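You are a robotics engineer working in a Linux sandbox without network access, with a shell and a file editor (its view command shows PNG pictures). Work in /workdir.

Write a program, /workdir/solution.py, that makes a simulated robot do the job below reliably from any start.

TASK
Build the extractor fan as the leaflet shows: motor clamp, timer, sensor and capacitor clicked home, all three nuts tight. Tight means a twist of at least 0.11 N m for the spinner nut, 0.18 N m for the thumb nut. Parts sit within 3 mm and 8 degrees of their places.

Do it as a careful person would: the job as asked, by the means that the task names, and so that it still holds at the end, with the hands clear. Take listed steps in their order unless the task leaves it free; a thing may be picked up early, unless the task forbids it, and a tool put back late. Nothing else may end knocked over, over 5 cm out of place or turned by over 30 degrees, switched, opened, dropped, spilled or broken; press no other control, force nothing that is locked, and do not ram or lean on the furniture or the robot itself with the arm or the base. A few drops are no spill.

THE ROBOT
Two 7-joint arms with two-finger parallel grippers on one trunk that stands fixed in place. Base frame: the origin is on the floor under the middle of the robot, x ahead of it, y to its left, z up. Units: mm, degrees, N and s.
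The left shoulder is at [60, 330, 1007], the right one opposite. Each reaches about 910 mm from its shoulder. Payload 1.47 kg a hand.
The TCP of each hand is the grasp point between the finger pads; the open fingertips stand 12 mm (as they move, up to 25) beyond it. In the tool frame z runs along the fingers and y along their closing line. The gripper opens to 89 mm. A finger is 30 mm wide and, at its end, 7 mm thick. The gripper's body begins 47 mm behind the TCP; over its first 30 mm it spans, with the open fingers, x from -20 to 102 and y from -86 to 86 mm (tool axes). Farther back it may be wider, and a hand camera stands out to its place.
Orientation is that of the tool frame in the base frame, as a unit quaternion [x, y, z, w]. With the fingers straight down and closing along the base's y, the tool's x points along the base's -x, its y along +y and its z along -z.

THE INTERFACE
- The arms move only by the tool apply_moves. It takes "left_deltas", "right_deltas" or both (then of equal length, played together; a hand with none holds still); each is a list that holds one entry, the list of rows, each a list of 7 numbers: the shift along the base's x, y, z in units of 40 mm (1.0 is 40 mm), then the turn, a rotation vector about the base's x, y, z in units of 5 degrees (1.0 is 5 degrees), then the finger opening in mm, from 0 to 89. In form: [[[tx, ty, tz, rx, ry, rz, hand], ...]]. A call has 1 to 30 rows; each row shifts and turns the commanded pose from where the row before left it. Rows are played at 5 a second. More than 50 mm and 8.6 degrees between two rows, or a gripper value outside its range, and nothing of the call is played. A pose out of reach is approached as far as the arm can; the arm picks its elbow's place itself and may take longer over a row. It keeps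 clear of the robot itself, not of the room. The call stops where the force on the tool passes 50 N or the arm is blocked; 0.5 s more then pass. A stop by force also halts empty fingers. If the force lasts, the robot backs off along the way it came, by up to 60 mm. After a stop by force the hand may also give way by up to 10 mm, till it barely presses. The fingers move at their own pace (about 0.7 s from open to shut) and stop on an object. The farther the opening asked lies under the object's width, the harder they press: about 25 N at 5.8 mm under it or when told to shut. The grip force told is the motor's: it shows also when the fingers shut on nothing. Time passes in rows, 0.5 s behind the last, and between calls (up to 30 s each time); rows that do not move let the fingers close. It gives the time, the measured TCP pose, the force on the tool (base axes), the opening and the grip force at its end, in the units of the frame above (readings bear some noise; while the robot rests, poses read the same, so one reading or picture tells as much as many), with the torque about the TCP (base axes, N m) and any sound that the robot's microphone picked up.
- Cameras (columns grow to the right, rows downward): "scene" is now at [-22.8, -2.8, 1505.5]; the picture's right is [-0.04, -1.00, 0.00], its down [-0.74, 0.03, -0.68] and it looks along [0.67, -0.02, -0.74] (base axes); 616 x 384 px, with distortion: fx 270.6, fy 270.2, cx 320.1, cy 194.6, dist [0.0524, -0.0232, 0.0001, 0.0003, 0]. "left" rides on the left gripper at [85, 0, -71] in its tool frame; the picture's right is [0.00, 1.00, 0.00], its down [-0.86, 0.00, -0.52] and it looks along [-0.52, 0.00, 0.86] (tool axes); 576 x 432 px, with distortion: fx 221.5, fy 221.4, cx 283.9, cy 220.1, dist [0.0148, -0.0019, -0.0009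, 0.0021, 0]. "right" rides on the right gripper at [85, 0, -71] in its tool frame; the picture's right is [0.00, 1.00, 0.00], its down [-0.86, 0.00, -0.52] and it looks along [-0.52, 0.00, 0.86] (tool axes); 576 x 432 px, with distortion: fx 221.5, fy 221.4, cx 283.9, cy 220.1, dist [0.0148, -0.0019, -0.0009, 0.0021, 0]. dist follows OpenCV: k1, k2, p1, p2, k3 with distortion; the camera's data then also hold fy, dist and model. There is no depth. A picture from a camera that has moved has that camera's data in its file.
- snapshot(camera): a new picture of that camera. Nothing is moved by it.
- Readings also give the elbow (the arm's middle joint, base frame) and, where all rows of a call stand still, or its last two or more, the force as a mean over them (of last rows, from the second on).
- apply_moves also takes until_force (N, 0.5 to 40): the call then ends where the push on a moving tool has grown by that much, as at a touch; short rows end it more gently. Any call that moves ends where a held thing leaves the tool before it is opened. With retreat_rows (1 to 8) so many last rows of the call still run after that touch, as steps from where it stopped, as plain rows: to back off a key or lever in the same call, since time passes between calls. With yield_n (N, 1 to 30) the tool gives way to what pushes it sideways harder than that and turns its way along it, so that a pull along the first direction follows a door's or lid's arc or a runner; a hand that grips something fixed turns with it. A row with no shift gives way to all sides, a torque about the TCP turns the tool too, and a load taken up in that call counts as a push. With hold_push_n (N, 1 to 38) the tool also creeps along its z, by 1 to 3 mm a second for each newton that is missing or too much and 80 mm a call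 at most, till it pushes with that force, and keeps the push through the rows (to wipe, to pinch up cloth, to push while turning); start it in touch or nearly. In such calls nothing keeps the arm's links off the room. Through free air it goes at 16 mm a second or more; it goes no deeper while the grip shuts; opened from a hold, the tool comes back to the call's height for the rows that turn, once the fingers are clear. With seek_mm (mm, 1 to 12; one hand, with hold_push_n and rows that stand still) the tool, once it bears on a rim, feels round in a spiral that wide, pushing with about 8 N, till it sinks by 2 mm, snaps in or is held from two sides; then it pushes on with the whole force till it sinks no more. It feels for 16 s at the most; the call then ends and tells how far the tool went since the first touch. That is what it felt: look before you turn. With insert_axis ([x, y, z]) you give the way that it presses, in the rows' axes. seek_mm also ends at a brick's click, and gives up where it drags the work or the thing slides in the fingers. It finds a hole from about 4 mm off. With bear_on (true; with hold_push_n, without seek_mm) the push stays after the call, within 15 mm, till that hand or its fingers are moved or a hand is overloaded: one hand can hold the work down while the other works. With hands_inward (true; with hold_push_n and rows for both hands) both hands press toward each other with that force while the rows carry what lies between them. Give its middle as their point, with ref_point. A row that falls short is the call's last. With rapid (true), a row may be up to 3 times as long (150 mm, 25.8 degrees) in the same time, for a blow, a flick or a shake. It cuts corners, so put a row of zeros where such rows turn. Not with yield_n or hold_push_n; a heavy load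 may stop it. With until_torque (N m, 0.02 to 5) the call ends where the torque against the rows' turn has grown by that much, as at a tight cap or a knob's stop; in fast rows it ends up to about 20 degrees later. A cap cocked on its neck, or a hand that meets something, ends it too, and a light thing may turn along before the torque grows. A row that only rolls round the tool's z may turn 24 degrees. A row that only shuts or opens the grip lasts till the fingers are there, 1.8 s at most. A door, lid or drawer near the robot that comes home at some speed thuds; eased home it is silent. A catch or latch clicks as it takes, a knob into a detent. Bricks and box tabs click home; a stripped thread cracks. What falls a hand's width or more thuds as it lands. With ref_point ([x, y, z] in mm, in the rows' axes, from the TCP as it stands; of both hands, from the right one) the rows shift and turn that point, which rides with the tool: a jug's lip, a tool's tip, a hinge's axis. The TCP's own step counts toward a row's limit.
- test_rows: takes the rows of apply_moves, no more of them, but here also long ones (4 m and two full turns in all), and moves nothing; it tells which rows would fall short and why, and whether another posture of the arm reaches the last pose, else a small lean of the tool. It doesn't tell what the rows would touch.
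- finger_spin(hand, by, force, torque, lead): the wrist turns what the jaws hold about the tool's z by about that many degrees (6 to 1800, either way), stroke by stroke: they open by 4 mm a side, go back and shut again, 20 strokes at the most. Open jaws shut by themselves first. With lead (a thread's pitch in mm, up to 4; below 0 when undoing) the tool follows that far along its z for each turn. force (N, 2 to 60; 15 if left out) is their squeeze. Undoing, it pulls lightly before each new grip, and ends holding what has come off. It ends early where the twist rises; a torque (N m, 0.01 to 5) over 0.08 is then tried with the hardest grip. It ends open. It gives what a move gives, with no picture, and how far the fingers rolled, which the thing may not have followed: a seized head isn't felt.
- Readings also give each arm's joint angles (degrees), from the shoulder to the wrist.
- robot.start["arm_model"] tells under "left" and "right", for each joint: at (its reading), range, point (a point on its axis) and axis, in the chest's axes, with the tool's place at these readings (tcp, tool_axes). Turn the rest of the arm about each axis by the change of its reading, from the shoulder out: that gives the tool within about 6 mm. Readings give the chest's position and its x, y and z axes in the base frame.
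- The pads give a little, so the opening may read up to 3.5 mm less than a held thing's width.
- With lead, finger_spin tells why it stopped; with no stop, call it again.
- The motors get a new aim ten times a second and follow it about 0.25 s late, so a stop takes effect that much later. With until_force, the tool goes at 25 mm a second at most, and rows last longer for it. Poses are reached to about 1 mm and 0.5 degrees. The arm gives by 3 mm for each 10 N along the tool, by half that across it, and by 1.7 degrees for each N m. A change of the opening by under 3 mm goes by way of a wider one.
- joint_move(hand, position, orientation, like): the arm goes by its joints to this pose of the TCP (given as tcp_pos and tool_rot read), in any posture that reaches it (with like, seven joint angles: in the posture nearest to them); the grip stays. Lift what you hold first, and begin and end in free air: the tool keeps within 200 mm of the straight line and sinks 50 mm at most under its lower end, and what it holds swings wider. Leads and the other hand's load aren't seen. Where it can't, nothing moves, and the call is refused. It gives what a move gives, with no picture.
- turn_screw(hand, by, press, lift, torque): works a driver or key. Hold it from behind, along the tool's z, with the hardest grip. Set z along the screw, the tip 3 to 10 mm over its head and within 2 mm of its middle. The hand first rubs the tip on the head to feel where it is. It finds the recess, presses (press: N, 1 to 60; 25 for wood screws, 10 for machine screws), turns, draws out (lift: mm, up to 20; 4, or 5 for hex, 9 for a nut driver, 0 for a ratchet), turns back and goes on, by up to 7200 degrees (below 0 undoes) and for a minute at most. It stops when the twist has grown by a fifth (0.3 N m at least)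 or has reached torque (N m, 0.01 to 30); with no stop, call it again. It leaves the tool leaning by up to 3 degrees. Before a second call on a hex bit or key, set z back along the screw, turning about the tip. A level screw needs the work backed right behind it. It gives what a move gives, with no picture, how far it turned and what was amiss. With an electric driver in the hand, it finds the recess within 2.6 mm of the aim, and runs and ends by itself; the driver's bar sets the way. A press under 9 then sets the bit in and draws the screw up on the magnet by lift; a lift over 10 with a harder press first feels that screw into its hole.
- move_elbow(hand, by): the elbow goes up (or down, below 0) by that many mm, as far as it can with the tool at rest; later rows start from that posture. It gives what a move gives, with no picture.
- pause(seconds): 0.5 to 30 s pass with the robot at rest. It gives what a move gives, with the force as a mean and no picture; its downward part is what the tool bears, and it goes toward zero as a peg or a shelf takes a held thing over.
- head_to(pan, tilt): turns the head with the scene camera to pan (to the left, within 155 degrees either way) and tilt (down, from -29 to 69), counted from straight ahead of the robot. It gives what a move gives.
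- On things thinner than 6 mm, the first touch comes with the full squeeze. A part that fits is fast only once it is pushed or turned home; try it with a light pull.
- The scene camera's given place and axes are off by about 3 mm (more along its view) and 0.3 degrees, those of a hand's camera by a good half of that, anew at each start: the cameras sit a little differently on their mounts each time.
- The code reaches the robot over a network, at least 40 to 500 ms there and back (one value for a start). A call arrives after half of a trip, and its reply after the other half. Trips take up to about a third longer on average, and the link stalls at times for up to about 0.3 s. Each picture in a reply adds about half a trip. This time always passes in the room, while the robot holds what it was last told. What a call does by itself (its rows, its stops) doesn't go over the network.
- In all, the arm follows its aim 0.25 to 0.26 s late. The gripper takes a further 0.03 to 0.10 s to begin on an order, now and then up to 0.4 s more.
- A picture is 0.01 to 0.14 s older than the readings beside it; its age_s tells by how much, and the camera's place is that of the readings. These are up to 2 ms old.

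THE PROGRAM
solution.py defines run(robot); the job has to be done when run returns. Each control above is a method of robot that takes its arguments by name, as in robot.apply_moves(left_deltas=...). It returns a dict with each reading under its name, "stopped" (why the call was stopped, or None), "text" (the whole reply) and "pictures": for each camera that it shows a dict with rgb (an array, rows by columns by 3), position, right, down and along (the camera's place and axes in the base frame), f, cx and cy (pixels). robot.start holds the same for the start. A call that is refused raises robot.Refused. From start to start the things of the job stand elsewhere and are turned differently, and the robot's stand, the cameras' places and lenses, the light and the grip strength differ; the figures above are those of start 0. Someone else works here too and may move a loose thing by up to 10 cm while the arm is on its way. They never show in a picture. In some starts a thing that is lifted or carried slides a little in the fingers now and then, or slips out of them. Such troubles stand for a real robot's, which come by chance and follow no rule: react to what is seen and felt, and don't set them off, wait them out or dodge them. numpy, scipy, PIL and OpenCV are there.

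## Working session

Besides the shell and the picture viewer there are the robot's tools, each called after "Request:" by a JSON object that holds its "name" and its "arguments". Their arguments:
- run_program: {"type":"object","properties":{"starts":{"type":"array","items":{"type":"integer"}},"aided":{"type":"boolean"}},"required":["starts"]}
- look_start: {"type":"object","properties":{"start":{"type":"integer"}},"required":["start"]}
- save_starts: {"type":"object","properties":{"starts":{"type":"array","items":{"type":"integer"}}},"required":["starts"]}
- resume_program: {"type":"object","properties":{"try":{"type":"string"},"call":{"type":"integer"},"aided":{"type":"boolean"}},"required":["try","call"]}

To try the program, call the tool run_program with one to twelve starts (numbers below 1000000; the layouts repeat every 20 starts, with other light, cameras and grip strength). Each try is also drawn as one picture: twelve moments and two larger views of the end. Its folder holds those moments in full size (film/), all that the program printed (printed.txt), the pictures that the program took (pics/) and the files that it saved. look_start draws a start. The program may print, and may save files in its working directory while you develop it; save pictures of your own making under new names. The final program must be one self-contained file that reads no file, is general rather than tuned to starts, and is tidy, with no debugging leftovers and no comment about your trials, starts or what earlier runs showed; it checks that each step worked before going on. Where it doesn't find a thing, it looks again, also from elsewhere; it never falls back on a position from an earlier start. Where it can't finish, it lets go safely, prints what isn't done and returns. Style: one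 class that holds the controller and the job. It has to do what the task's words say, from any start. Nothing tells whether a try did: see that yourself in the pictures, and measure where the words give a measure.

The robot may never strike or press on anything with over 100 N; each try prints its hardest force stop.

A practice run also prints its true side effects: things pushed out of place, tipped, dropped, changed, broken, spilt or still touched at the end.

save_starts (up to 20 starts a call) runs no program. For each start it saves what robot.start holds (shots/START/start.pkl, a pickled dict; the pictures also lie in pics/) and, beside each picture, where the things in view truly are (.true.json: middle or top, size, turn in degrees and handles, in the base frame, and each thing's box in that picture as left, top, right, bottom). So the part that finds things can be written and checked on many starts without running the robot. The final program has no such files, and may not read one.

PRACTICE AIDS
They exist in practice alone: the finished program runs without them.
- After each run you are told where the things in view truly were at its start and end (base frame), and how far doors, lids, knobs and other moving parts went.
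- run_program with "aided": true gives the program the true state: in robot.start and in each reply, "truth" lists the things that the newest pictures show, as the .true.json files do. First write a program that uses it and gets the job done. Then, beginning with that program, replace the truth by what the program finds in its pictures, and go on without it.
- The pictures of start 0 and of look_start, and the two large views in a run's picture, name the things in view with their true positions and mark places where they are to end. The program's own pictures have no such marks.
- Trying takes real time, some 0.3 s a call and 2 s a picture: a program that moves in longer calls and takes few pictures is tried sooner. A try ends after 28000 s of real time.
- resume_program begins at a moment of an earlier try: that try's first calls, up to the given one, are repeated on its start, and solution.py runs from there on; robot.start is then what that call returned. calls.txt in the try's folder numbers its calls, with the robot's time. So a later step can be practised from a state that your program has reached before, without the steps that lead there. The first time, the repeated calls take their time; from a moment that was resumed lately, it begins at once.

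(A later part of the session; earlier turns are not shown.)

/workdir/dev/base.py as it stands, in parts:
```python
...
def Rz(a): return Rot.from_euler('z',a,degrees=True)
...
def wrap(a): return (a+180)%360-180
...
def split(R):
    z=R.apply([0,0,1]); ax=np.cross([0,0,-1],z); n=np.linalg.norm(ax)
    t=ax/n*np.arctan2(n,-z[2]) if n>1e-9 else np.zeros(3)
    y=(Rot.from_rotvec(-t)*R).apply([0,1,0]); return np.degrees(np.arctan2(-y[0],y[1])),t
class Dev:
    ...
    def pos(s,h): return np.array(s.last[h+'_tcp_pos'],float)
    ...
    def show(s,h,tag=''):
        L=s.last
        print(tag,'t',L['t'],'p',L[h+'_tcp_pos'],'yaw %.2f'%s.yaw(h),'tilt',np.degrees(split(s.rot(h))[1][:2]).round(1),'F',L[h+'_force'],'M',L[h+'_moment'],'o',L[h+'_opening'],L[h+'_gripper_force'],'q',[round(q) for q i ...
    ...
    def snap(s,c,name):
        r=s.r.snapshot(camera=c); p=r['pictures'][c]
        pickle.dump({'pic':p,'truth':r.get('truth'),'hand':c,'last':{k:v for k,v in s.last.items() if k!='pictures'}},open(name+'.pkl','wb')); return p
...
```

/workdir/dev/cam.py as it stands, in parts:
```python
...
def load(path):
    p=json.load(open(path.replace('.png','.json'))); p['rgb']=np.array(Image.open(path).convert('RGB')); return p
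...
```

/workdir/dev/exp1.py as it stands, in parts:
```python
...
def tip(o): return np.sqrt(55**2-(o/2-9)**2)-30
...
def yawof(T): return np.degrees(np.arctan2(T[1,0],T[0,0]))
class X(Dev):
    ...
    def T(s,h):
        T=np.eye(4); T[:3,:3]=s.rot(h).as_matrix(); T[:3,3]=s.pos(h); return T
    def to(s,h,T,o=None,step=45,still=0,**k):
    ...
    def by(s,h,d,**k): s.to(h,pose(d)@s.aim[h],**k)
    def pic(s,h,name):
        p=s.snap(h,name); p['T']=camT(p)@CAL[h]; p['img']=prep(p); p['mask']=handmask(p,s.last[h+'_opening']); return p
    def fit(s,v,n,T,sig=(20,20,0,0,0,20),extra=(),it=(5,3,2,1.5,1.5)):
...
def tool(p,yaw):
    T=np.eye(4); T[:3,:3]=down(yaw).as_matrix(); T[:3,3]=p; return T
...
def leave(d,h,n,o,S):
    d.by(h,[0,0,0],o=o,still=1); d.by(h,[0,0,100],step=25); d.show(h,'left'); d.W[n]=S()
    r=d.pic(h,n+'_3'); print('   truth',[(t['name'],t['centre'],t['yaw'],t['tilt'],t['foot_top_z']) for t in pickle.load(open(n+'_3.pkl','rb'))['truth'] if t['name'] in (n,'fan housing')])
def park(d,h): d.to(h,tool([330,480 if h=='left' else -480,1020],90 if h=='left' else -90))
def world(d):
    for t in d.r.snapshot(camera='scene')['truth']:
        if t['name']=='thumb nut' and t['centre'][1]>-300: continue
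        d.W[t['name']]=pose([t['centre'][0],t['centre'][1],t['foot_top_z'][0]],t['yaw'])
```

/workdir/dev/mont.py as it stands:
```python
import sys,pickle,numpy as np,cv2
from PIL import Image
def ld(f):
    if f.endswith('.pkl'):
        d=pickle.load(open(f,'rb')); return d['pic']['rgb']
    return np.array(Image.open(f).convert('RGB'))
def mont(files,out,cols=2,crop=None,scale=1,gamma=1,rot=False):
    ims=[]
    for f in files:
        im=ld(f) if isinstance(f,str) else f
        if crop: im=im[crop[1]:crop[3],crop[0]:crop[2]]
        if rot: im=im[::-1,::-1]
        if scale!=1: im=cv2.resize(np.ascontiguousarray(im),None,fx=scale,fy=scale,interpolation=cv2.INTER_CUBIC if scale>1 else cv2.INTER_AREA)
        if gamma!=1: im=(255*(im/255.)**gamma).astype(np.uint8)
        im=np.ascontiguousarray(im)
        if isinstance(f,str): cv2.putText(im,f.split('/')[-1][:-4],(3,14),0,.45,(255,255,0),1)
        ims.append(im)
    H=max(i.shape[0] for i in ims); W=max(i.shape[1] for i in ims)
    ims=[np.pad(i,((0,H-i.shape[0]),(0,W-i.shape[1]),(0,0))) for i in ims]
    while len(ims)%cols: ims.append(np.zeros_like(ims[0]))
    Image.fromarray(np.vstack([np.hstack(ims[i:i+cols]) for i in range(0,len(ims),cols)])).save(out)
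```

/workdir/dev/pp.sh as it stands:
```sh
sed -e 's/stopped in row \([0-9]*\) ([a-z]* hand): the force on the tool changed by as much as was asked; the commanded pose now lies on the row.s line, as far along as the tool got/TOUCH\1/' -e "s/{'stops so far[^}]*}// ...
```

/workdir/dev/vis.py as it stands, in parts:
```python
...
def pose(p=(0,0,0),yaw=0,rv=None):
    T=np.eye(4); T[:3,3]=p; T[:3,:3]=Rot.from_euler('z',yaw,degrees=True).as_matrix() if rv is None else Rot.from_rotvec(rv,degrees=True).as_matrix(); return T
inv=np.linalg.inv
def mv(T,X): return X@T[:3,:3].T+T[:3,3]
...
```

View /workdir/dev/t.png

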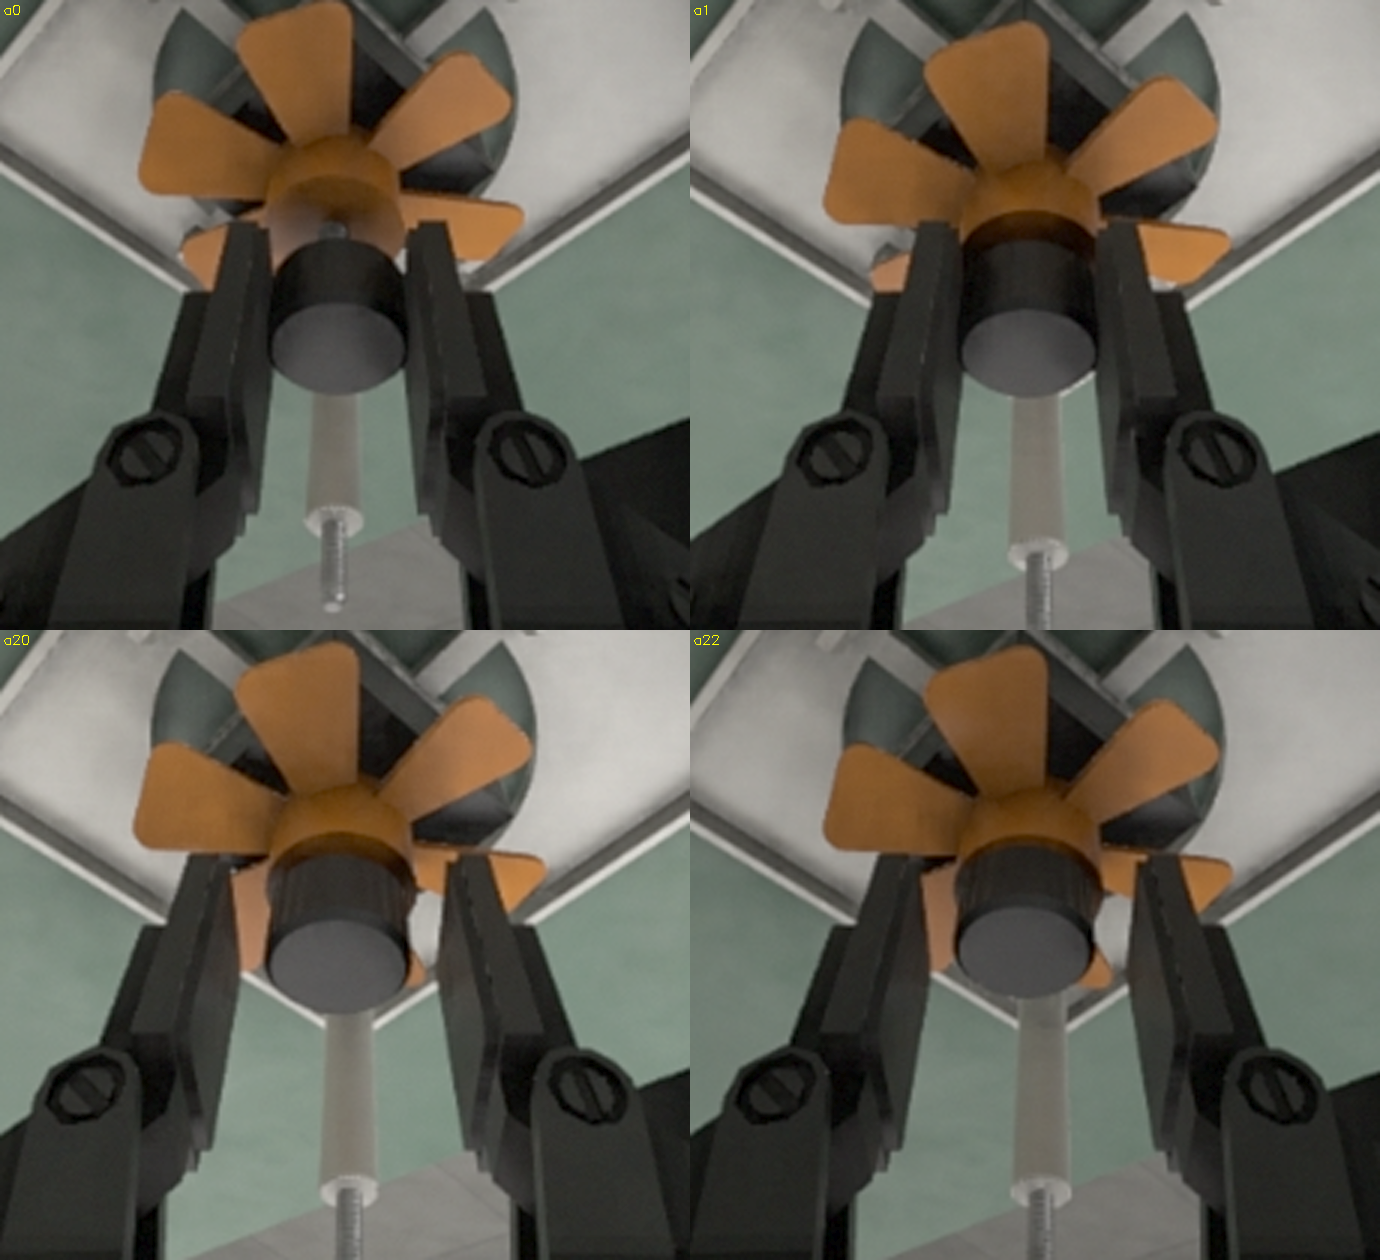

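```bash
cd /workdir; tail -3 runs/006_start2/calls.txt; cat > dev/run3.py <<'EOF'
def tr(d,names,c='scene'):
    for t in d.r.snapshot(camera=c)['truth']:
        if t['name'] in names: print('   truth',t['name'],t['centre'],t['yaw'],t['tilt'],t['foot_top_z'])
def sync(d,h): d.aim[h]=d.T(h)
def run(robot):
    d=X(robot); h='left'
    for i in range(2):
        d.last=robot.finger_spin(hand=h,by=720,force=15,torque=0.14,lead=1.0); d.show(h,'spin'); d.snap(h,'a2%d'%i); tr(d,['spinner nut','fan housing','impeller'],h)
    d.open[h]=38; sync(d,h); d.by(h,[0,0,100]); park(d,h); world(d); H='fan housing'
    h='right'; d.W[H]=pose([593,-95,740],-80)
    for n,seat,yaw,top in (('humidity sensor',[74,-46,0],0,783),('capacitor',[74,0,0],45,787)):
        p=mv(d.W[H],np.array(seat,float)); 
        d.to(h,tool([p[0],p[1],900],-80+yaw),o=0); d.to(h,tool([p[0],p[1],top+25+8],-80+yaw),still=2); d.show(h,'above'); d.snap(h,n+'_p')
        for F in (3,6,10,15,20,25,30,35):
            d.by(h,[0,0,-12],step=1,until_force=F); d.show(h,f'press {F}'); 
            if 'heard' in d.last: break
            d.by(h,[0,0,8]); sync(d,h)
        d.by(h,[0,0,80]); sync(d,h); tr(d,[n,H],h)
EOF
cat dev/base.py dev/vis.py dev/exp1.py dev/run3.py > solution.py
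```

```text
183 429.2 s finger_spin
184 429.4 s snapshot
185 429.6 s snapshot
```

Request:
{"name": "resume_program", "arguments": {"try": "006_start2", "call": 185, "aided": true}}

```text
start 2: the program ran to its end; ended at 506 s after 36 calls; force stops 0; side effects: none; picture: runs/007_start2/film.png
truly, at the start (base frame, mm): fan housing middle [597.0, -96.0, 787.0], turned -82.0 degrees; fan motor middle [466.0, 268.0, 770.0], turned 4.0 degrees; impeller middle [677.0, 109.0, 751.0], turned -101.0 degrees; duct ring middle [704.0, 316.0, 775.0], turned -166.0 degrees; fan grille middle [747.0, -359.0, 751.0], turned 88.0 degrees; motor clamp middle [509.0, 88.0, 753.0], turned -68.0 degrees; timer module middle [546.0, -345.0, 758.0], turned -72.0 degrees; humidity sensor middle [714.0, -583.0, 758.0], turned -154.0 degrees; capacitor middle [634.0, -500.0, 760.0], turned 55.0 degrees; spinner nut middle [564.0, 221.0, 748.0], turned -133.0 degrees; thumb nut middle [776.0, -155.0, 748.0], turned 93.0 degrees; thumb nut middle [516.0, -405.0, 748.0], turned -29.0 degrees
truly, at the end (base frame, mm): fan housing middle [594.0, -95.0, 787.0], turned -81.0 degrees; impeller middle [588.0, -62.0, 785.0], turned -83.0 degrees; duct ring middle [704.0, 316.0, 775.0], turned -166.0 degrees; fan grille middle [747.0, -359.0, 751.0], turned 88.0 degrees; motor clamp middle [589.0, -61.0, 760.0], turned -80.0 degrees; timer module middle [652.0, -161.0, 769.0], turned 99.0 degrees; humidity sensor middle [561.0, -175.0, 764.0], turned -81.0 degrees; capacitor middle [762.0, -97.0, 751.0], turned 24.0 degrees; spinner nut middle [588.0, -61.0, 804.0], turned -97.0 degrees; thumb nut middle [777.0, -155.0, 748.0], turned 94.0 degrees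; thumb nut middle [516.0, -405.0, 748.0], turned -29.0 degrees; fan leaflet middle [937.0, -5.0, 873.0], turned -98.0 degrees
 p [561.3, -175.4, 807.1] yaw -80.18 tilt [0.1 0.2] F [0.5, 0.1, 0.1] M [0.0, 0.0, -0.02] o 0.0 22.4 q [135, -59, -104, 110, -63, 68, -44] stop stopped in row 12 (right hand): the force on the tool changed by as much as was asked; the commanded pose now lies on the row's line, as far along as the tool got {'heard': 'snap', 'stops so far': '1, the hardest at 50 N'}
   truth fan housing [594.0, -95.0, 787.0] -81.0 0 [740.0, 834.0]
   truth humidity sensor [561.0, -175.0, 764.0] -81.0 0 [746.0, 782.0]
above t 472.9 p [607.5, -166.9, 817.6] yaw -34.91 tilt [0. 0.] F [0.1, 0.3, 0.5] M [-0.04, 0.02, 0.01] o 0.0 23.4 q [141, -65, -102, 98, -67, 76, -92] stop None {'stops so far': '1, the hardest at 50 N'}
press 3 t 476.1 p [606.5, -168.0, 806.3] yaw -34.91 tilt [0. 0.] F [-0.5, 0.0, -0.3] M [-0.02, 0.01, 0.02] o 0.0 22.5 q [141, -66, -103, 98, -68, 75, -91] stop None {'stops so far': '1, the hardest at 50 N'}
press 6 t 480.0 p [607.0, -169.4, 802.6] yaw -34.91 tilt [0. 0.] F [-0.5, 0.1, 0.9] M [-0.03, -0.02, 0.04] o 0.0 22.9 q [141, -66, -103, 98, -68, 74, -91] stop None {'stops so far': '1, the hardest at 50 N'}
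press 10 t 483.9 p [606.6, -168.1, 798.7] yaw -34.91 tilt [0. 0.] F [-0.6, -0.1, -0.3] M [0.05, 0.02, -0.03] o 0.0 22.8 q [142, -67, -104, 99, -68, 74, -91] stop None {'stops so far': '1, the hardest at 50 N'}
press 15 t 487.8 p [607.3, -168.6, 794.1] yaw -34.91 tilt [0. 0.] F [-0.4, 0.4, 0.2] M [0.02, 0.0, 0.01] o 0.0 22.3 q [142, -67, -104, 99, -68, 74, -91] stop None {'stops so far': '1, the hardest at 50 N'}
press 20 t 491.7 p [606.6, -167.8, 789.3] yaw -34.91 tilt [0. 0.] F [-0.5, 0.6, 0.1] M [0.02, 0.01, -0.02] o 0.0 22.7 q [142, -67, -105, 99, -69, 73, -91] stop None {'stops so far': '1, the hardest at 50 N'}
press 25 t 495.6 p [606.8, -168.3, 785.3] yaw -34.91 tilt [0. 0.] F [0.3, 0.1, -0.3] M [-0.02, 0.01, 0.0] o 0.0 22.6 q [142, -68, -105, 99, -69, 73, -91] stop None {'stops so far': '1, the hardest at 50 N'}
press 30 t 499.6 p [606.9, -168.2, 782.3] yaw -34.91 tilt [0. 0.] F [0.0, 0.0, 0.1] M [0.0, 0.01, 0.01] o 0.0 21.7 q [142, -68, -105, 99, -69, 73, -91] stop None {'stops so far': '1, the hardest at 50 N'}
press 35 t 503.5 p [607.1, -168.0, 782.3] yaw -34.91 tilt [0. 0.] F [-2.2, -1.9, 5.6] M [-0.03, 0.02, -0.02] o 0.0 22.4 q [142, -68, -105, 99, -69, 73, -91] stop None {'stops so far': '1, the hardest at 50 N'}
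   truth fan housing [594.0, -95.0, 787.0] -81.0 0 [740.0, 834.0]
   truth capacitor [762.0, -97.0, 751.0] 24.0 90 [737.0, 766.0]
```

```bash
cd /workdir; sh dev/pp.sh runs/007_start2/printed.txt | head -22| cut -c1-420; python3 -c "
import sys,pickle,glob,os; sys.path.insert(0,'dev')
for f in sorted(glob.glob('runs/00[567]_start2/*.pkl'),key=os.path.getmtime):
    d=pickle.load(open(f,'rb'))
    print(f,d['last']['t'],[(t['centre'],t['tilt']) for t in d['truth'] if t['name']=='capacitor'])
from mont import *
mont(['runs/005_start2/capacitor_3.pkl','runs/005_start2/impeller_2.pkl','runs/007_start2/humidity sensor_p.pkl','runs/007_start2/capacitor_p.pkl'],'dev/t.png',2,None,1.3,.7)"
```

```text
spin t 442.7 p [588.9, -62.0, 824.4] yaw 136.06 tilt [1.2 0.4] F [-0.7, 0.8, 0.4] M [0.01, 0.03, -0.02] o 38.6 0.0 stop the twist at the wrist rose to the torque asked for 
 truth fan housing [594.0, -95.0, 787.0] -80.0 0 [740.0, 834.0]
 truth impeller [588.0, -62.0, 785.0] -83.0 0 [774.0, 796.0]
 truth spinner nut [588.0, -61.0, 804.0] -89.0 0 [796.0, 812.0]
spin t 454.9 p [588.9, -62.0, 824.4] yaw 128.05 tilt [1.1 0.4] F [0.3, 0.0, -0.9] M [0.0, 0.03, -0.02] o 38.6 0.1 stop the twist at the wrist rose to the torque asked for 
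 truth fan housing [594.0, -95.0, 787.0] -81.0 0 [740.0, 834.0]
 truth impeller [588.0, -62.0, 785.0] -83.0 0 [774.0, 796.0]
 truth spinner nut [588.0, -61.0, 804.0] -97.0 0 [796.0, 812.0]
above t 465.0 p [560.3, -176.8, 814.4] yaw -80.18 tilt [0.1 0.2] F [0.0, 0.5, 0.4] M [0.0, 0.0, -0.02] o 0.0 22.6 
press 3 t 468.3 p [561.3, -175.4, 807.1] yaw -80.18 tilt [0.1 0.2] F [0.5, 0.1, 0.1] M [0.0, 0.0, -0.02] o 0.0 22.4 stop TOUCH12 {'heard': 'snap', 'stops so far': '1, the hardest at 50 N'}
 truth fan housing [594.0, -95.0, 787.0] -81.0 0 [740.0, 834.0]
 truth humidity sensor [561.0, -175.0, 764.0] -81.0 0 [746.0, 782.0]
above t 472.9 p [607.5, -166.9, 817.6] yaw -34.91 tilt [0. 0.] F [0.1, 0.3, 0.5] M [-0.04, 0.02, 0.01] o 0.0 23.4 
press 3 t 476.1 p [606.5, -168.0, 806.3] yaw -34.91 tilt [0. 0.] F [-0.5, 0.0, -0.3] M [-0.02, 0.01, 0.02] o 0.0 22.5 
press 6 t 480.0 p [607.0, -169.4, 802.6] yaw -34.91 tilt [0. 0.] F [-0.5, 0.1, 0.9] M [-0.03, -0.02, 0.04] o 0.0 22.9 
press 10 t 483.9 p [606.6, -168.1, 798.7] yaw -34.91 tilt [0. 0.] F [-0.6, -0.1, -0.3] M [0.05, 0.02, -0.03] o 0.0 22.8 
press 15 t 487.8 p [607.3, -168.6, 794.1] yaw -34.91 tilt [0. 0.] F [-0.4, 0.4, 0.2] M [0.02, 0.0, 0.01] o 0.0 22.3 
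press 20 t 491.7 p [606.6, -167.8, 789.3] yaw -34.91 tilt [0. 0.] F [-0.5, 0.6, 0.1] M [0.02, 0.01, -0.02] o 0.0 22.7 
press 25 t 495.6 p [606.8, -168.3, 785.3] yaw -34.91 tilt [0. 0.] F [0.3, 0.1, -0.3] M [-0.02, 0.01, 0.0] o 0.0 22.6 
press 30 t 499.6 p [606.9, -168.2, 782.3] yaw -34.91 tilt [0. 0.] F [0.0, 0.0, 0.1] M [0.0, 0.01, 0.01] o 0.0 21.7 
press 35 t 503.5 p [607.1, -168.0, 782.3] yaw -34.91 tilt [0. 0.] F [-2.2, -1.9, 5.6] M [-0.03, 0.02, -0.02] o 0.0 22.4 
 truth fan housing [594.0, -95.0, 787.0] -81.0 0 [740.0, 834.0]
runs/005_start2/scene.pkl 5.7 [([634.0, -500.0, 760.0], 0)]
runs/005_start2/fan motor_0.pkl 10.5 [([634.0, -500.0, 760.0], 0)]
runs/005_start2/fan motor_1.pkl 15.0 [([634.0, -500.0, 760.0], 0)]
runs/005_start2/fan motor_2.pkl 22.7 [([634.0, -500.0, 760.0], 0)]
runs/005_start2/fan motor_2b.pkl 33.2 [([634.0, -500.0, 760.0], 0)]
runs/005_start2/fan motor_3.pkl 47.9 [([634.0, -500.0, 760.0], 0)]
runs/005_start2/motor clamp_0.pkl 53.4 [([634.0, -500.0, 760.0], 0)]
runs/005_start2/motor clamp_1.pkl 57.9 [([634.0, -500.0, 760.0], 0)]
runs/005_start2/motor clamp_2.pkl 64.2 [([634.0, -500.0, 760.0], 0)]
runs/005_start2/motor clamp_3.pkl 80.5 [([634.0, -500.0, 760.0], 0)]
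runs/005_start2/timer module_0.pkl 88.8 [([634.0, -500.0, 760.0], 0)]
runs/005_start2/timer module_1.pkl 93.3 [([634.0, -500.0, 760.0], 0)]
runs/005_start2/timer module_2.pkl 103.7 [([634.0, -500.0, 760.0], 0)]
runs/005_start2/timer module_2b.pkl 111.3 [([634.0, -500.0, 760.0], 0)]
runs/005_start2/timer module_3.pkl 123.9 [([634.0, -500.0, 760.0], 0)]
runs/005_start2/humidity sensor_0.pkl 129.8 [([634.0, -500.0, 760.0], 0)]
runs/005_start2/humidity sensor_1.pkl 134.4 [([634.0, -500.0, 760.0], 0)]
runs/005_start2/humidity sensor_2.pkl 142.1 [([634.0, -500.0, 760.0], 0)]
runs/005_start2/humidity sensor_3.pkl 154.7 [([634.0, -500.0, 760.0], 0)]
runs/005_start2/capacitor_0.pkl 159.6 [([634.0, -500.0, 760.0], 0)]
runs/005_start2/capacitor_1.pkl 164.1 [([634.0, -500.0, 760.0], 0)]
runs/005_start2/capacitor_2.pkl 172.2 [([608.0, -167.0, 774.0], 0)]
runs/005_start2/capacitor_2b.pkl 181.0 [([608.0, -166.0, 783.0], 0)]
runs/005_start2/capacitor_3.pkl 194.2 [([609.0, -168.0, 767.0], 0)]
runs/005_start2/impeller_0.pkl 202.4 [([609.0, -168.0, 767.0], 0)]
runs/005_start2/impeller_1.pkl 207.3 [([609.0, -168.0, 767.0], 0)]
runs/005_start2/impeller_2.pkl 214.0 [([609.0, -168.0, 767.0], 0)]
runs/005_start2/impeller_2b.pkl 227.8 [([609.0, -168.0, 767.0], 0)]
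runs/005_start2/impeller_3.pkl 235.2 [([609.0, -168.0, 767.0], 0)]
runs/005_start2/spinner nut_0.pkl 239.8 [([609.0, -168.0, 767.0], 0)]
runs/005_start2/spinner nut_1.pkl 244.3 [([609.0, -168.0, 767.0], 0)]
runs/005_start2/spinner nut_2.pkl 252.5 [([609.0, -168.0, 767.0], 0)]
runs/006_start2/a0.pkl 260.0 [([762.0, -97.0, 751.0], 90)]
runs/006_start2/a1.pkl 279.7 [([762.0, -97.0, 751.0], 90)]
runs/006_start2/a20.pkl 329.2 [([762.0, -97.0, 751.0], 90)]
runs/006_start2/a21.pkl 378.2 [([762.0, -97.0, 751.0], 90)]
runs/006_start2/a22.pkl 429.2 [([762.0, -97.0, 751.0], 90)]
runs/007_start2/a20.pkl 442.7 []
runs/007_start2/a21.pkl 454.9 [([762.0, -97.0, 751.0], 90)]
runs/007_start2/humidity sensor_p.pkl 465.0 [([762.0, -97.0, 751.0], 90)]
runs/007_start2/capacitor_p.pkl 472.9 [([762.0, -97.0, 751.0], 90)]
```

View /workdir/dev/t.png

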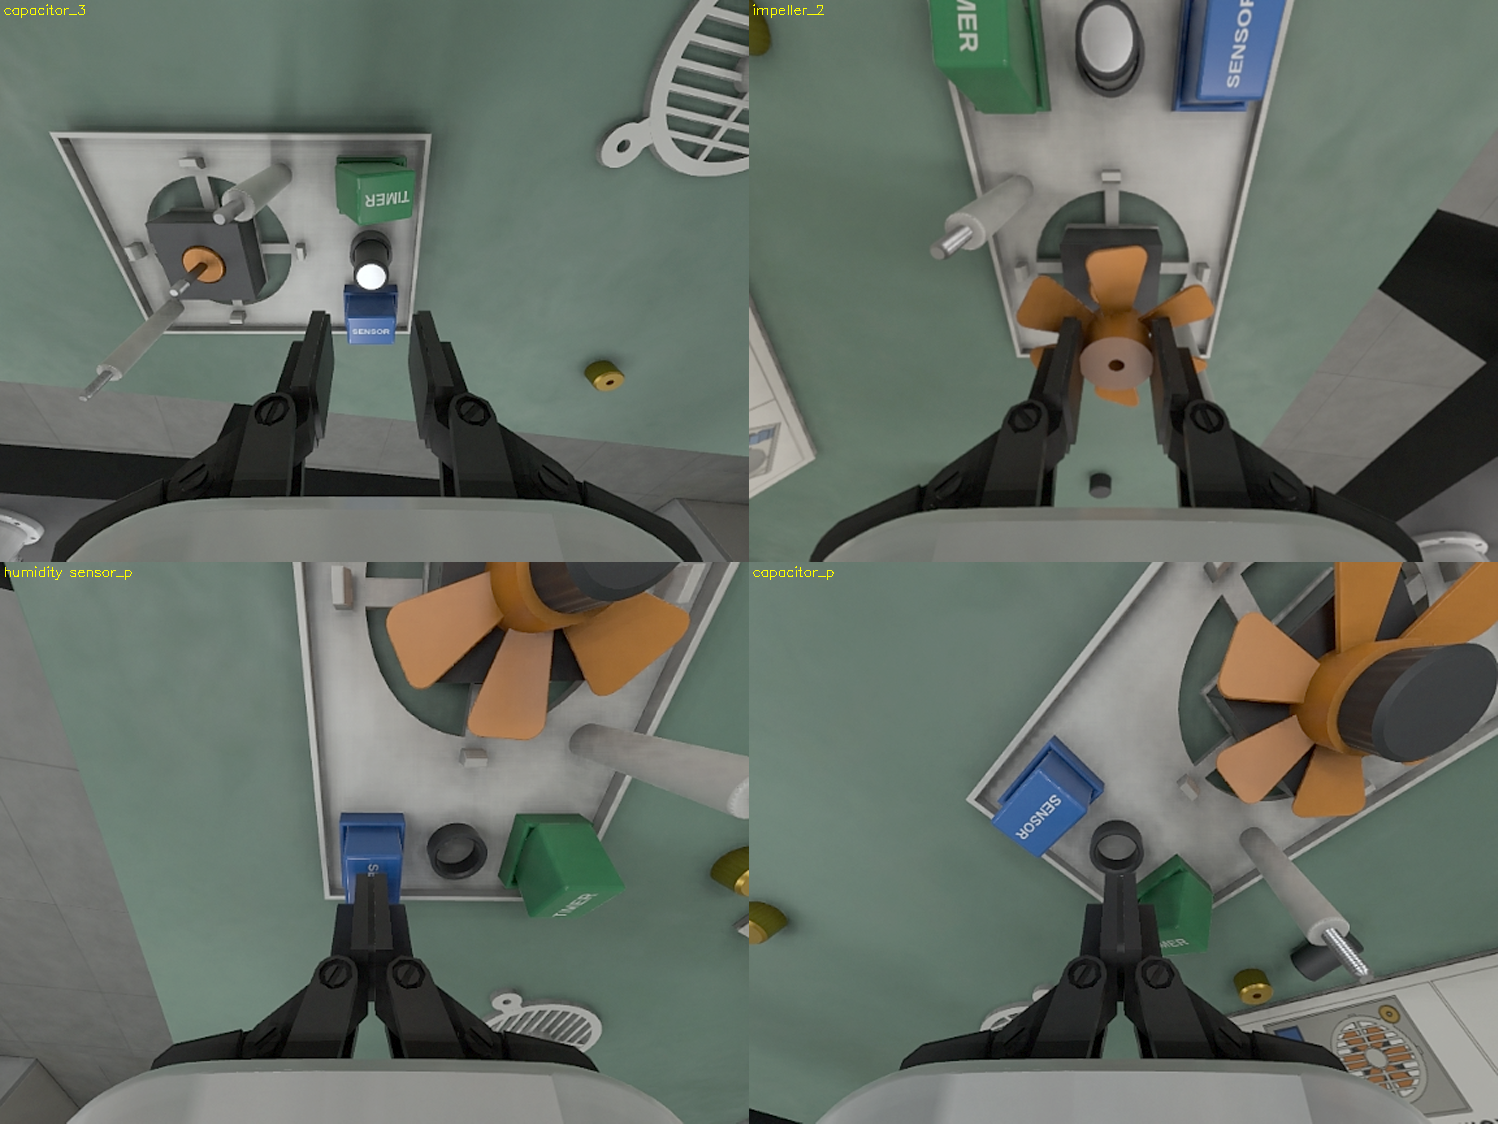

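```bash
cd /workdir; tail -1 runs/007_start2/calls.txt; cat > dev/run4.py <<'EOF'
def tr(d,names,c='scene'):
    for t in d.r.snapshot(camera=c)['truth']:
        if t['name'] in names: print('   truth',t['name'],t['centre'],t['yaw'],t['tilt'],t['foot_top_z'])
def sync(d,h): d.aim[h]=d.T(h)
def settle(d,h,T):
    for i in range(3):
        e=T[:3,3]-d.pos(h); a=wrap(split(Rot.from_matrix(T[:3,:3]))[0]-d.yaw(h))
        print('   settle',e.round(2),round(a,2))
        if np.abs(e[:2]).max()<.3 and abs(a)<.25: break
        A=d.aim[h].copy(); A[:3,3]+=e*.8; A[:3,:3]=Rz(a*.8).as_matrix()@A[:3,:3]; d.to(h,A,still=1)
def place2(d,h,n,rel,seat,syaw,entry):
    H='fan housing'; S=lambda:d.W[H]@pose(seat,syaw)
    def G(dz):
        T=pose([0,0,dz])@S()@inv(rel); return tool(T[:3,3],split(Rot.from_matrix(T[:3,:3]))[0])
    A=G(0); z=max(d.aim[h][2,3],A[2,3]+entry+30); d.by(h,[0,0,z-d.aim[h][2,3]]); A[2,3]=z; d.to(h,A); d.to(h,G(entry+4),step=25,still=2)
    v=d.pic(h,n+'_2'); d.W[n]=d.T(h)@rel; d.W[H]=d.fit(v,H,d.W[H]); d.fit(v,n,d.T(h)@rel,(3,3,3,3,3,3),it=(3,2,1.5)); rel=inv(d.T(h))@d.fit(v,n,d.T(h)@rel,(3,3,0,0,0,3),it=(3,2,1.5))
    settle(d,h,G(entry+4))
    d.by(h,[0,0,-entry-5],step=3,until_force=4); d.show(h,'ins'); print('   above seat',((d.T(h)@rel)[2,3]-S()[2,3]).round(2)); d.pic(h,n+'_2b')
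    return S
def pick2(d,h,n,gyaw,width,tipz,off=0):
    T=d.W[n]; c=T[:3,3]; d.by(h,[0,0,max(0,920-d.aim[h][2,3])])
    G=lambda T:tool(T[:3,3]+Rz(yawof(T)+gyaw).apply([0,off,tipz+tip(width)]),yawof(T)+gyaw)
    A=G(T); A[2,3]=920; d.to(h,A,o=min(89,width+24)); d.to(h,pose([0,0,45])@G(T),still=2)
    sg=(20,20,0,0,0,20 if n not in('capacitor','spinner nut','thumb nut','duct ring') else 0)
    d.W[n]=T=d.fit(d.pic(h,n+'_0'),n,T,sg); settle(d,h,pose([0,0,45])@G(T))
    d.by(h,[0,0,-45],step=15,until_force=6); d.show(h,'at '+n)
    d.by(h,[0,0,0],o=0,still=2); d.show(h,'shut')
    T=d.fit(d.pic(h,n+'_1'),n,T,sg,it=(3,2,1.5))
    rel=inv(d.T(h))@T; print('   rel',rel[:3,3].round(2)); d.by(h,[0,0,150],step=25); d.show(h,'up'); return rel
def run(robot):
    d=X(robot); h='right'; d.open[h]=0; d.by(h,[0,0,60]); park(d,h); sync(d,h); world(d); H='fan housing'; del d.W['capacitor'],d.W['timer module']
    d.W['fan motor']=d.W[H]@pose([-34,0,6])
    h='left'; n='duct ring'; d.W[n]=pose(d.W[n][:3,3],0)
    rel=pick2(d,h,n,100,5,52,off=52)
    hy=yawof(d.W[H]); S=place2(d,h,n,rel,[-34,0,6],(hy+225)-100-hy,72); leave(d,h,n,18,S); park(d,h)
    h='right'; n='fan grille'; rel=pick2(d,h,n,45,28,7)
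    S=place2(d,h,n,rel,[-34,0,76],180,18); leave(d,h,n,44,S)
    n='thumb nut'; d.W[n]=pose([516,-405,740]); rel=pick2(d,h,n,90,26,3)
    S=place2(d,h,n,rel,[-34-50.91,-50.91,79],hy*0+80,15)
    for i in range(2):
        d.last=robot.finger_spin(hand=h,by=1800,force=15,torque=0.22,lead=1.0); d.show(h,'spin'); d.snap(h,'a2%d'%i); tr(d,[n,H,'fan grille'],h)
        if d.last['stopped']: break
EOF
cat dev/base.py dev/vis.py dev/exp1.py dev/run4.py > solution.py
```

```text
221 505.5 s snapshot
```

Request:
{"name": "resume_program", "arguments": {"try": "007_start2", "call": 221, "aided": true}}

```text
start 2: the program ran to its end; ended at 742 s after 71 calls; force stops 0; side effects: none; picture: runs/008_start2/film.png
truly, at the start (base frame, mm): fan housing middle [597.0, -96.0, 787.0], turned -82.0 degrees; fan motor middle [466.0, 268.0, 770.0], turned 4.0 degrees; impeller middle [677.0, 109.0, 751.0], turned -101.0 degrees; duct ring middle [704.0, 316.0, 775.0], turned -166.0 degrees; fan grille middle [747.0, -359.0, 751.0], turned 88.0 degrees; motor clamp middle [509.0, 88.0, 753.0], turned -68.0 degrees; timer module middle [546.0, -345.0, 758.0], turned -72.0 degrees; humidity sensor middle [714.0, -583.0, 758.0], turned -154.0 degrees; capacitor middle [634.0, -500.0, 760.0], turned 55.0 degrees; spinner nut middle [564.0, 221.0, 748.0], turned -133.0 degrees; thumb nut middle [776.0, -155.0, 748.0], turned 93.0 degrees; thumb nut middle [516.0, -405.0, 748.0], turned -29.0 degrees
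truly, at the end (base frame, mm): fan housing middle [594.0, -94.0, 787.0], turned -80.0 degrees; impeller middle [588.0, -61.0, 785.0], turned -83.0 degrees; duct ring middle [589.0, -60.0, 781.0], turned -121.0 degrees; fan grille middle [588.0, -61.0, 827.0], turned 100.0 degrees; motor clamp middle [588.0, -61.0, 760.0], turned -80.0 degrees; timer module middle [652.0, -160.0, 769.0], turned 100.0 degrees; humidity sensor middle [561.0, -175.0, 764.0], turned -80.0 degrees; capacitor middle [762.0, -97.0, 751.0], turned 24.0 degrees; spinner nut middle [588.0, -61.0, 804.0], turned -97.0 degrees; thumb nut middle [777.0, -155.0, 748.0], turned 94.0 degrees; thumb nut middle [529.0, -19.0, 829.0], turned -32.0 degrees; fan leaflet middle [937.0, -5.0, 873.0], turned -98.0 degrees
0, 838.0])]
   fit thumb nut [0.32 0.96 0.   0.   0.   0.  ] n 76 good 0.84
   settle [0.42 1.16 1.25] 0.0
   settle [0.22 0.16 0.35] 0.0
at thumb nut t 589.0 p [516.0, -404.0, 768.0] yaw 90.00 tilt [-0.1 -0.1] F [0.0, -0.3, -0.2] M [-0.02, 0.0, 0.01] o 49.4 0.0 q [118, -30, -128, 128, -39, 39, 108] stop None {'stops so far': '1, the hardest at 50 N'}
shut t 590.9 p [515.7, -403.9, 767.9] yaw 90.00 tilt [-0.1 -0.1] F [-0.7, 0.1, -0.3] M [0.0, 0.02, 0.02] o 26.1 27.9 q [118, -30, -128, 128, -39, 39, 108] stop None {'stops so far': '1, the hardest at 50 N'}
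   fit thumb nut [-0.63 -0.3   0.    0.    0.    0.  ] n 37 good 0.54
   rel [ 0.4   0.05 27.9 ]
up t 593.0 p [517.1, -405.1, 919.0] yaw 90.00 tilt [ 0.1 -0.1] F [1.0, -0.1, -1.1] M [0.01, -0.01, 0.01] o 26.1 27.6 q [95, -8, -102, 123, -9, 56, 88] stop None {'stops so far': '1, the hardest at 50 N'}
   fit fan housing [-0.1  -0.34  0.    0.    0.    0.07] n 199 good 0.78
   fit thumb nut [-0.01  1.62 -2.13 -0.94  0.09  0.  ] n 38 good 0.95
   fit thumb nut [-0.07  0.19  0.    0.    0.    0.  ] n 37 good 0.49
   settle [-0.17 -0.18 -0.8 ] -0.17
ins t 602.0 p [529.8, -18.4, 854.9] yaw 89.51 tilt [0. 0.] F [-0.2, 0.0, 0.0] M [-0.01, 0.0, 0.01] o 26.1 28.2 q [168, -38, -124, 101, -36, 60, 147] stop stopped in row 6 (right hand): the force on the tool changed by as much as was asked; the commanded pose now lies on the row's line, as far along as the tool got {'stops so far': '1, the hardest at 50 N'}
   above seat 8.0
spin t 671.7 p [529.6, -19.4, 852.7] yaw 79.61 tilt [-0.1  0.7] F [-0.2, 0.6, 0.4] M [0.01, -0.01, 0.02] o 39.3 0.0 q [166, -41, -122, 101, -39, 62, 158] stop None {'stops so far': '1, the hardest at 50 N', 'fingers rolled': 1090.0, 'strokes': 7}
   truth fan housing [594.0, -95.0, 787.0] -81.0 0 [740.0, 834.0]
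   truth fan grille [589.0, -62.0, 827.0] 99.0 0 [816.0, 838.0]
   truth thumb nut [777.0, -155.0, 748.0] 94.0 0 [740.0, 756.0]
   truth thumb nut [529.0, -19.0, 832.0] -38.0 0 [824.0, 840.0]
spin t 741.9 p [529.3, -19.3, 850.6] yaw 79.45 tilt [0.1 0.1] F [-0.7, -0.6, 0.0] M [-0.01, -0.01, 0.03] o 40.0 0.0 q [166, -40, -122, 102, -39, 61, 159] stop None {'stops so far': '1, the hardest at 50 N', 'fingers rolled': 1080.0, 'strokes': 7}
   truth fan housing [594.0, -94.0, 787.0] -80.0 0 [740.0, 834.0]
   truth fan grille [588.0, -61.0, 827.0] 100.0 0 [816.0, 838.0]
   truth thumb nut [777.0, -155.0, 748.0] 94.0 0 [740.0, 756.0]
   truth thumb nut [529.0, -19.0, 829.0] -32.0 0 [821.0, 837.0]
```

```bash
cd /workdir; sh dev/pp.sh runs/008_start2/printed.txt | cut -c1-300; python3 -c "
import sys,pickle,glob,os; sys.path.insert(0,'dev')
from mont import *
f=sorted(glob.glob('runs/008_start2/*.pkl'),key=os.path.getmtime); print(f)
mont([x for x in f if '_0' not in x][:12],'dev/t.png',3,None,1,.7)"
```

```text
 fit duct ring [ 0.82 -0.26 0. 0. 0. 0. ] n 332 good 0.84
 settle [ 0.11 -0.39 2.51] -0.14
 settle [ 0.31 0.31 -0.29] -0.14
 settle [ 0.31 0.31 -0.29] 0.34
at duct ring t 522.6 p [652.6, 307.3, 817.9] yaw 100.14 tilt [ 0.1 -0.1] F [-0.5, 0.4, 0.3] M [0.02, -0.02, 0.02] o 28.3 0.2 
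shut t 524.2 p [652.6, 307.4, 817.8] yaw 100.14 tilt [ 0.1 -0.1] F [-0.2, 0.7, -0.3] M [-0.03, 0.0, -0.01] o 5.5 27.3 
 fit duct ring [-1.35 -0.23 0. 0. 0. 0. ] n 303 good 0.75
 rel [ 1.07 -51.38 77.88]
up t 526.5 p [651.8, 307.0, 968.2] yaw 100.14 tilt [0.2 0. ] F [0.1, -0.5, -1.1] M [0.03, 0.05, -0.01] o 5.5 26.6 
 fit fan housing [0.12 1.18 0. 0. 0. 0.35] n 698 good 0.83
 fit duct ring [ 0.44 -0.01 -0.34 0.19 -0.4 -0.01] n 303 good 0.92
 fit duct ring [ 0.15 -0.21 0. 0. 0. -0. ] n 302 good 0.82
 settle [ 2. 0.01 -2.3 ] 0.38
 settle [0.4 0.31 0.7 ] 0.38
 settle [ 0.4 0.11 -0.1 ] -0.12
ins t 541.8 p [559.6, -102.8, 823.9] yaw 144.72 tilt [-0.1 0. ] F [-0.1, 0.3, 0.5] M [-0.01, -0.01, 0.03] o 5.5 27.5 stop TOUCH26 
 above seat -0.07
left t 544.8 p [559.3, -100.9, 923.1] yaw 144.72 tilt [-0.1 0.1] F [0.3, 0.4, -1.4] M [-0.02, 0.02, 0.0] o 18.1 0.1 
 truth [('fan housing', [594.0, -95.0, 787.0], -81.0, 0, [740.0, 834.0]), ('duct ring', [589.0, -61.0, 781.0], -121.0, 0, [746.0, 815.0])]
 fit fan grille [ 2.04 0.24 0. 0. 0. -0.06] n 1415 good 0.70
 settle [ 0.13 3.25 -0.53] -0.14
 settle [-0.27 0.45 -0.83] -0.14
 settle [-0.07 0.55 0.67] 0.33
at fan grille t 561.6 p [747.5, -356.6, 770.5] yaw 133.08 tilt [0.3 0. ] F [0.3, -0.1, 0.3] M [-0.02, 0.0, -0.05] o 51.9 0.1 
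shut t 563.2 p [747.4, -356.6, 770.6] yaw 133.08 tilt [0. 0.1] F [0.6, 0.1, 0.1] M [0.02, -0.04, 0.02] o 29.7 28.2 
 fit fan grille [ 1.2 -0.71 0. 0. 0. -0.05] n 1214 good 0.62
 rel [-0.43 -0.72 30.6 ]
up t 565.7 p [746.9, -356.2, 922.8] yaw 132.97 tilt [ 0.2 -0.2] F [-0.4, 0.5, 0.4] M [-0.01, -0.01, -0.01] o 29.7 27.6 
 fit fan housing [-1.3 -0.86 0. 0. 0. -0.07] n 551 good 0.81
 fit fan grille [-0.33 -0.83 0.56 0.13 -0.03 0.05] n 1021 good 0.68
 fit fan grille [-0.25 -0.65 0. 0. 0. -0.06] n 1024 good 0.62
 settle [-2.65 1.77 -0.3 ] 0.05
 settle [-0.35 0.67 0.3 ] 0.05
 settle [ 0.65 -0.53 0.3 ] 0.05
ins t 576.9 p [587.8, -61.0, 846.6] yaw 144.47 tilt [0.2 0.2] F [-1.1, 1.6, 1.2] M [0.04, 0.09, 0.0] o 29.7 27.9 
 above seat 0.0
left t 580.1 p [588.3, -61.6, 945.2] yaw 144.47 tilt [0.3 0. ] F [0.2, -0.4, -0.8] M [-0.03, 0.06, -0.03] o 43.7 0.0 
 truth [('fan housing', [594.0, -95.0, 787.0], -81.0, 0, [740.0, 834.0]), ('fan grille', [589.0, -62.0, 827.0], 99.0, 0, [816.0, 838.0])]
 fit thumb nut [0.32 0.96 0. 0. 0. 0. ] n 76 good 0.84
 settle [0.42 1.16 1.25] 0.0
 settle [0.22 0.16 0.35] 0.0
at thumb nut t 589.0 p [516.0, -404.0, 768.0] yaw 90.00 tilt [-0.1 -0.1] F [0.0, -0.3, -0.2] M [-0.02, 0.0, 0.01] o 49.4 0.0 
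shut t 590.9 p [515.7, -403.9, 767.9] yaw 90.00 tilt [-0.1 -0.1] F [-0.7, 0.1, -0.3] M [0.0, 0.02, 0.02] o 26.1 27.9 
 fit thumb nut [-0.63 -0.3 0. 0. 0. 0. ] n 37 good 0.54
 rel [ 0.4 0.05 27.9 ]
up t 593.0 p [517.1, -405.1, 919.0] yaw 90.00 tilt [ 0.1 -0.1] F [1.0, -0.1, -1.1] M [0.01, -0.01, 0.01] o 26.1 27.6 
 fit fan housing [-0.1 -0.34 0. 0. 0. 0.07] n 199 good 0.78
 fit thumb nut [-0.01 1.62 -2.13 -0.94 0.09 0. ] n 38 good 0.95
 fit thumb nut [-0.07 0.19 0. 0. 0. 0. ] n 37 good 0.49
 settle [-0.17 -0.18 -0.8 ] -0.17
ins t 602.0 p [529.8, -18.4, 854.9] yaw 89.51 tilt [0. 0.] F [-0.2, 0.0, 0.0] M [-0.01, 0.0, 0.01] o 26.1 28.2 stop TOUCH6 
 above seat 8.0
spin t 671.7 p [529.6, -19.4, 852.7] yaw 79.61 tilt [-0.1 0.7] F [-0.2, 0.6, 0.4] M [0.01, -0.01, 0.02] o 39.3 0.0 
 truth fan housing [594.0, -95.0, 787.0] -81.0 0 [740.0, 834.0]
 truth fan grille [589.0, -62.0, 827.0] 99.0 0 [816.0, 838.0]
 truth thumb nut [777.0, -155.0, 748.0] 94.0 0 [740.0, 756.0]
 truth thumb nut [529.0, -19.0, 832.0] -38.0 0 [824.0, 840.0]
spin t 741.9 p [529.3, -19.3, 850.6] yaw 79.45 tilt [0.1 0.1] F [-0.7, -0.6, 0.0] M [-0.01, -0.01, 0.03] o 40.0 0.0 
 truth fan housing [594.0, -94.0, 787.0] -80.0 0 [740.0, 834.0]
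 truth fan grille [588.0, -61.0, 827.0] 100.0 0 [816.0, 838.0]
 truth thumb nut [777.0, -155.0, 748.0] 94.0 0 [740.0, 756.0]
 truth thumb nut [529.0, -19.0, 829.0] -32.0 0 [821.0, 837.0]
['runs/008_start2/duct ring_0.pkl', 'runs/008_start2/duct ring_1.pkl', 'runs/008_start2/duct ring_2.pkl', 'runs/008_start2/duct ring_2b.pkl', 'runs/008_start2/duct ring_3.pkl', 'runs/008_start2/fan grille_0.pkl', 'runs/008_start2/fan grille_1.pkl', 'runs/008_start2/fan grille_2.pkl', 'runs/008_start2/fan grille_2b.pkl', 'runs/008_start2/fan grille_3.pkl', 'runs/008_start2/thumb nut_0.pkl', 'runs/008_start2/thumb nut_1.pkl', 'runs/008_start2/thumb nut_2.pkl', 'runs/008_start2/thumb nut_2b.pkl', 'runs/008_start2/a20.pkl', 'runs/008_start2/a21.pkl']
```

View /workdir/dev/t.png

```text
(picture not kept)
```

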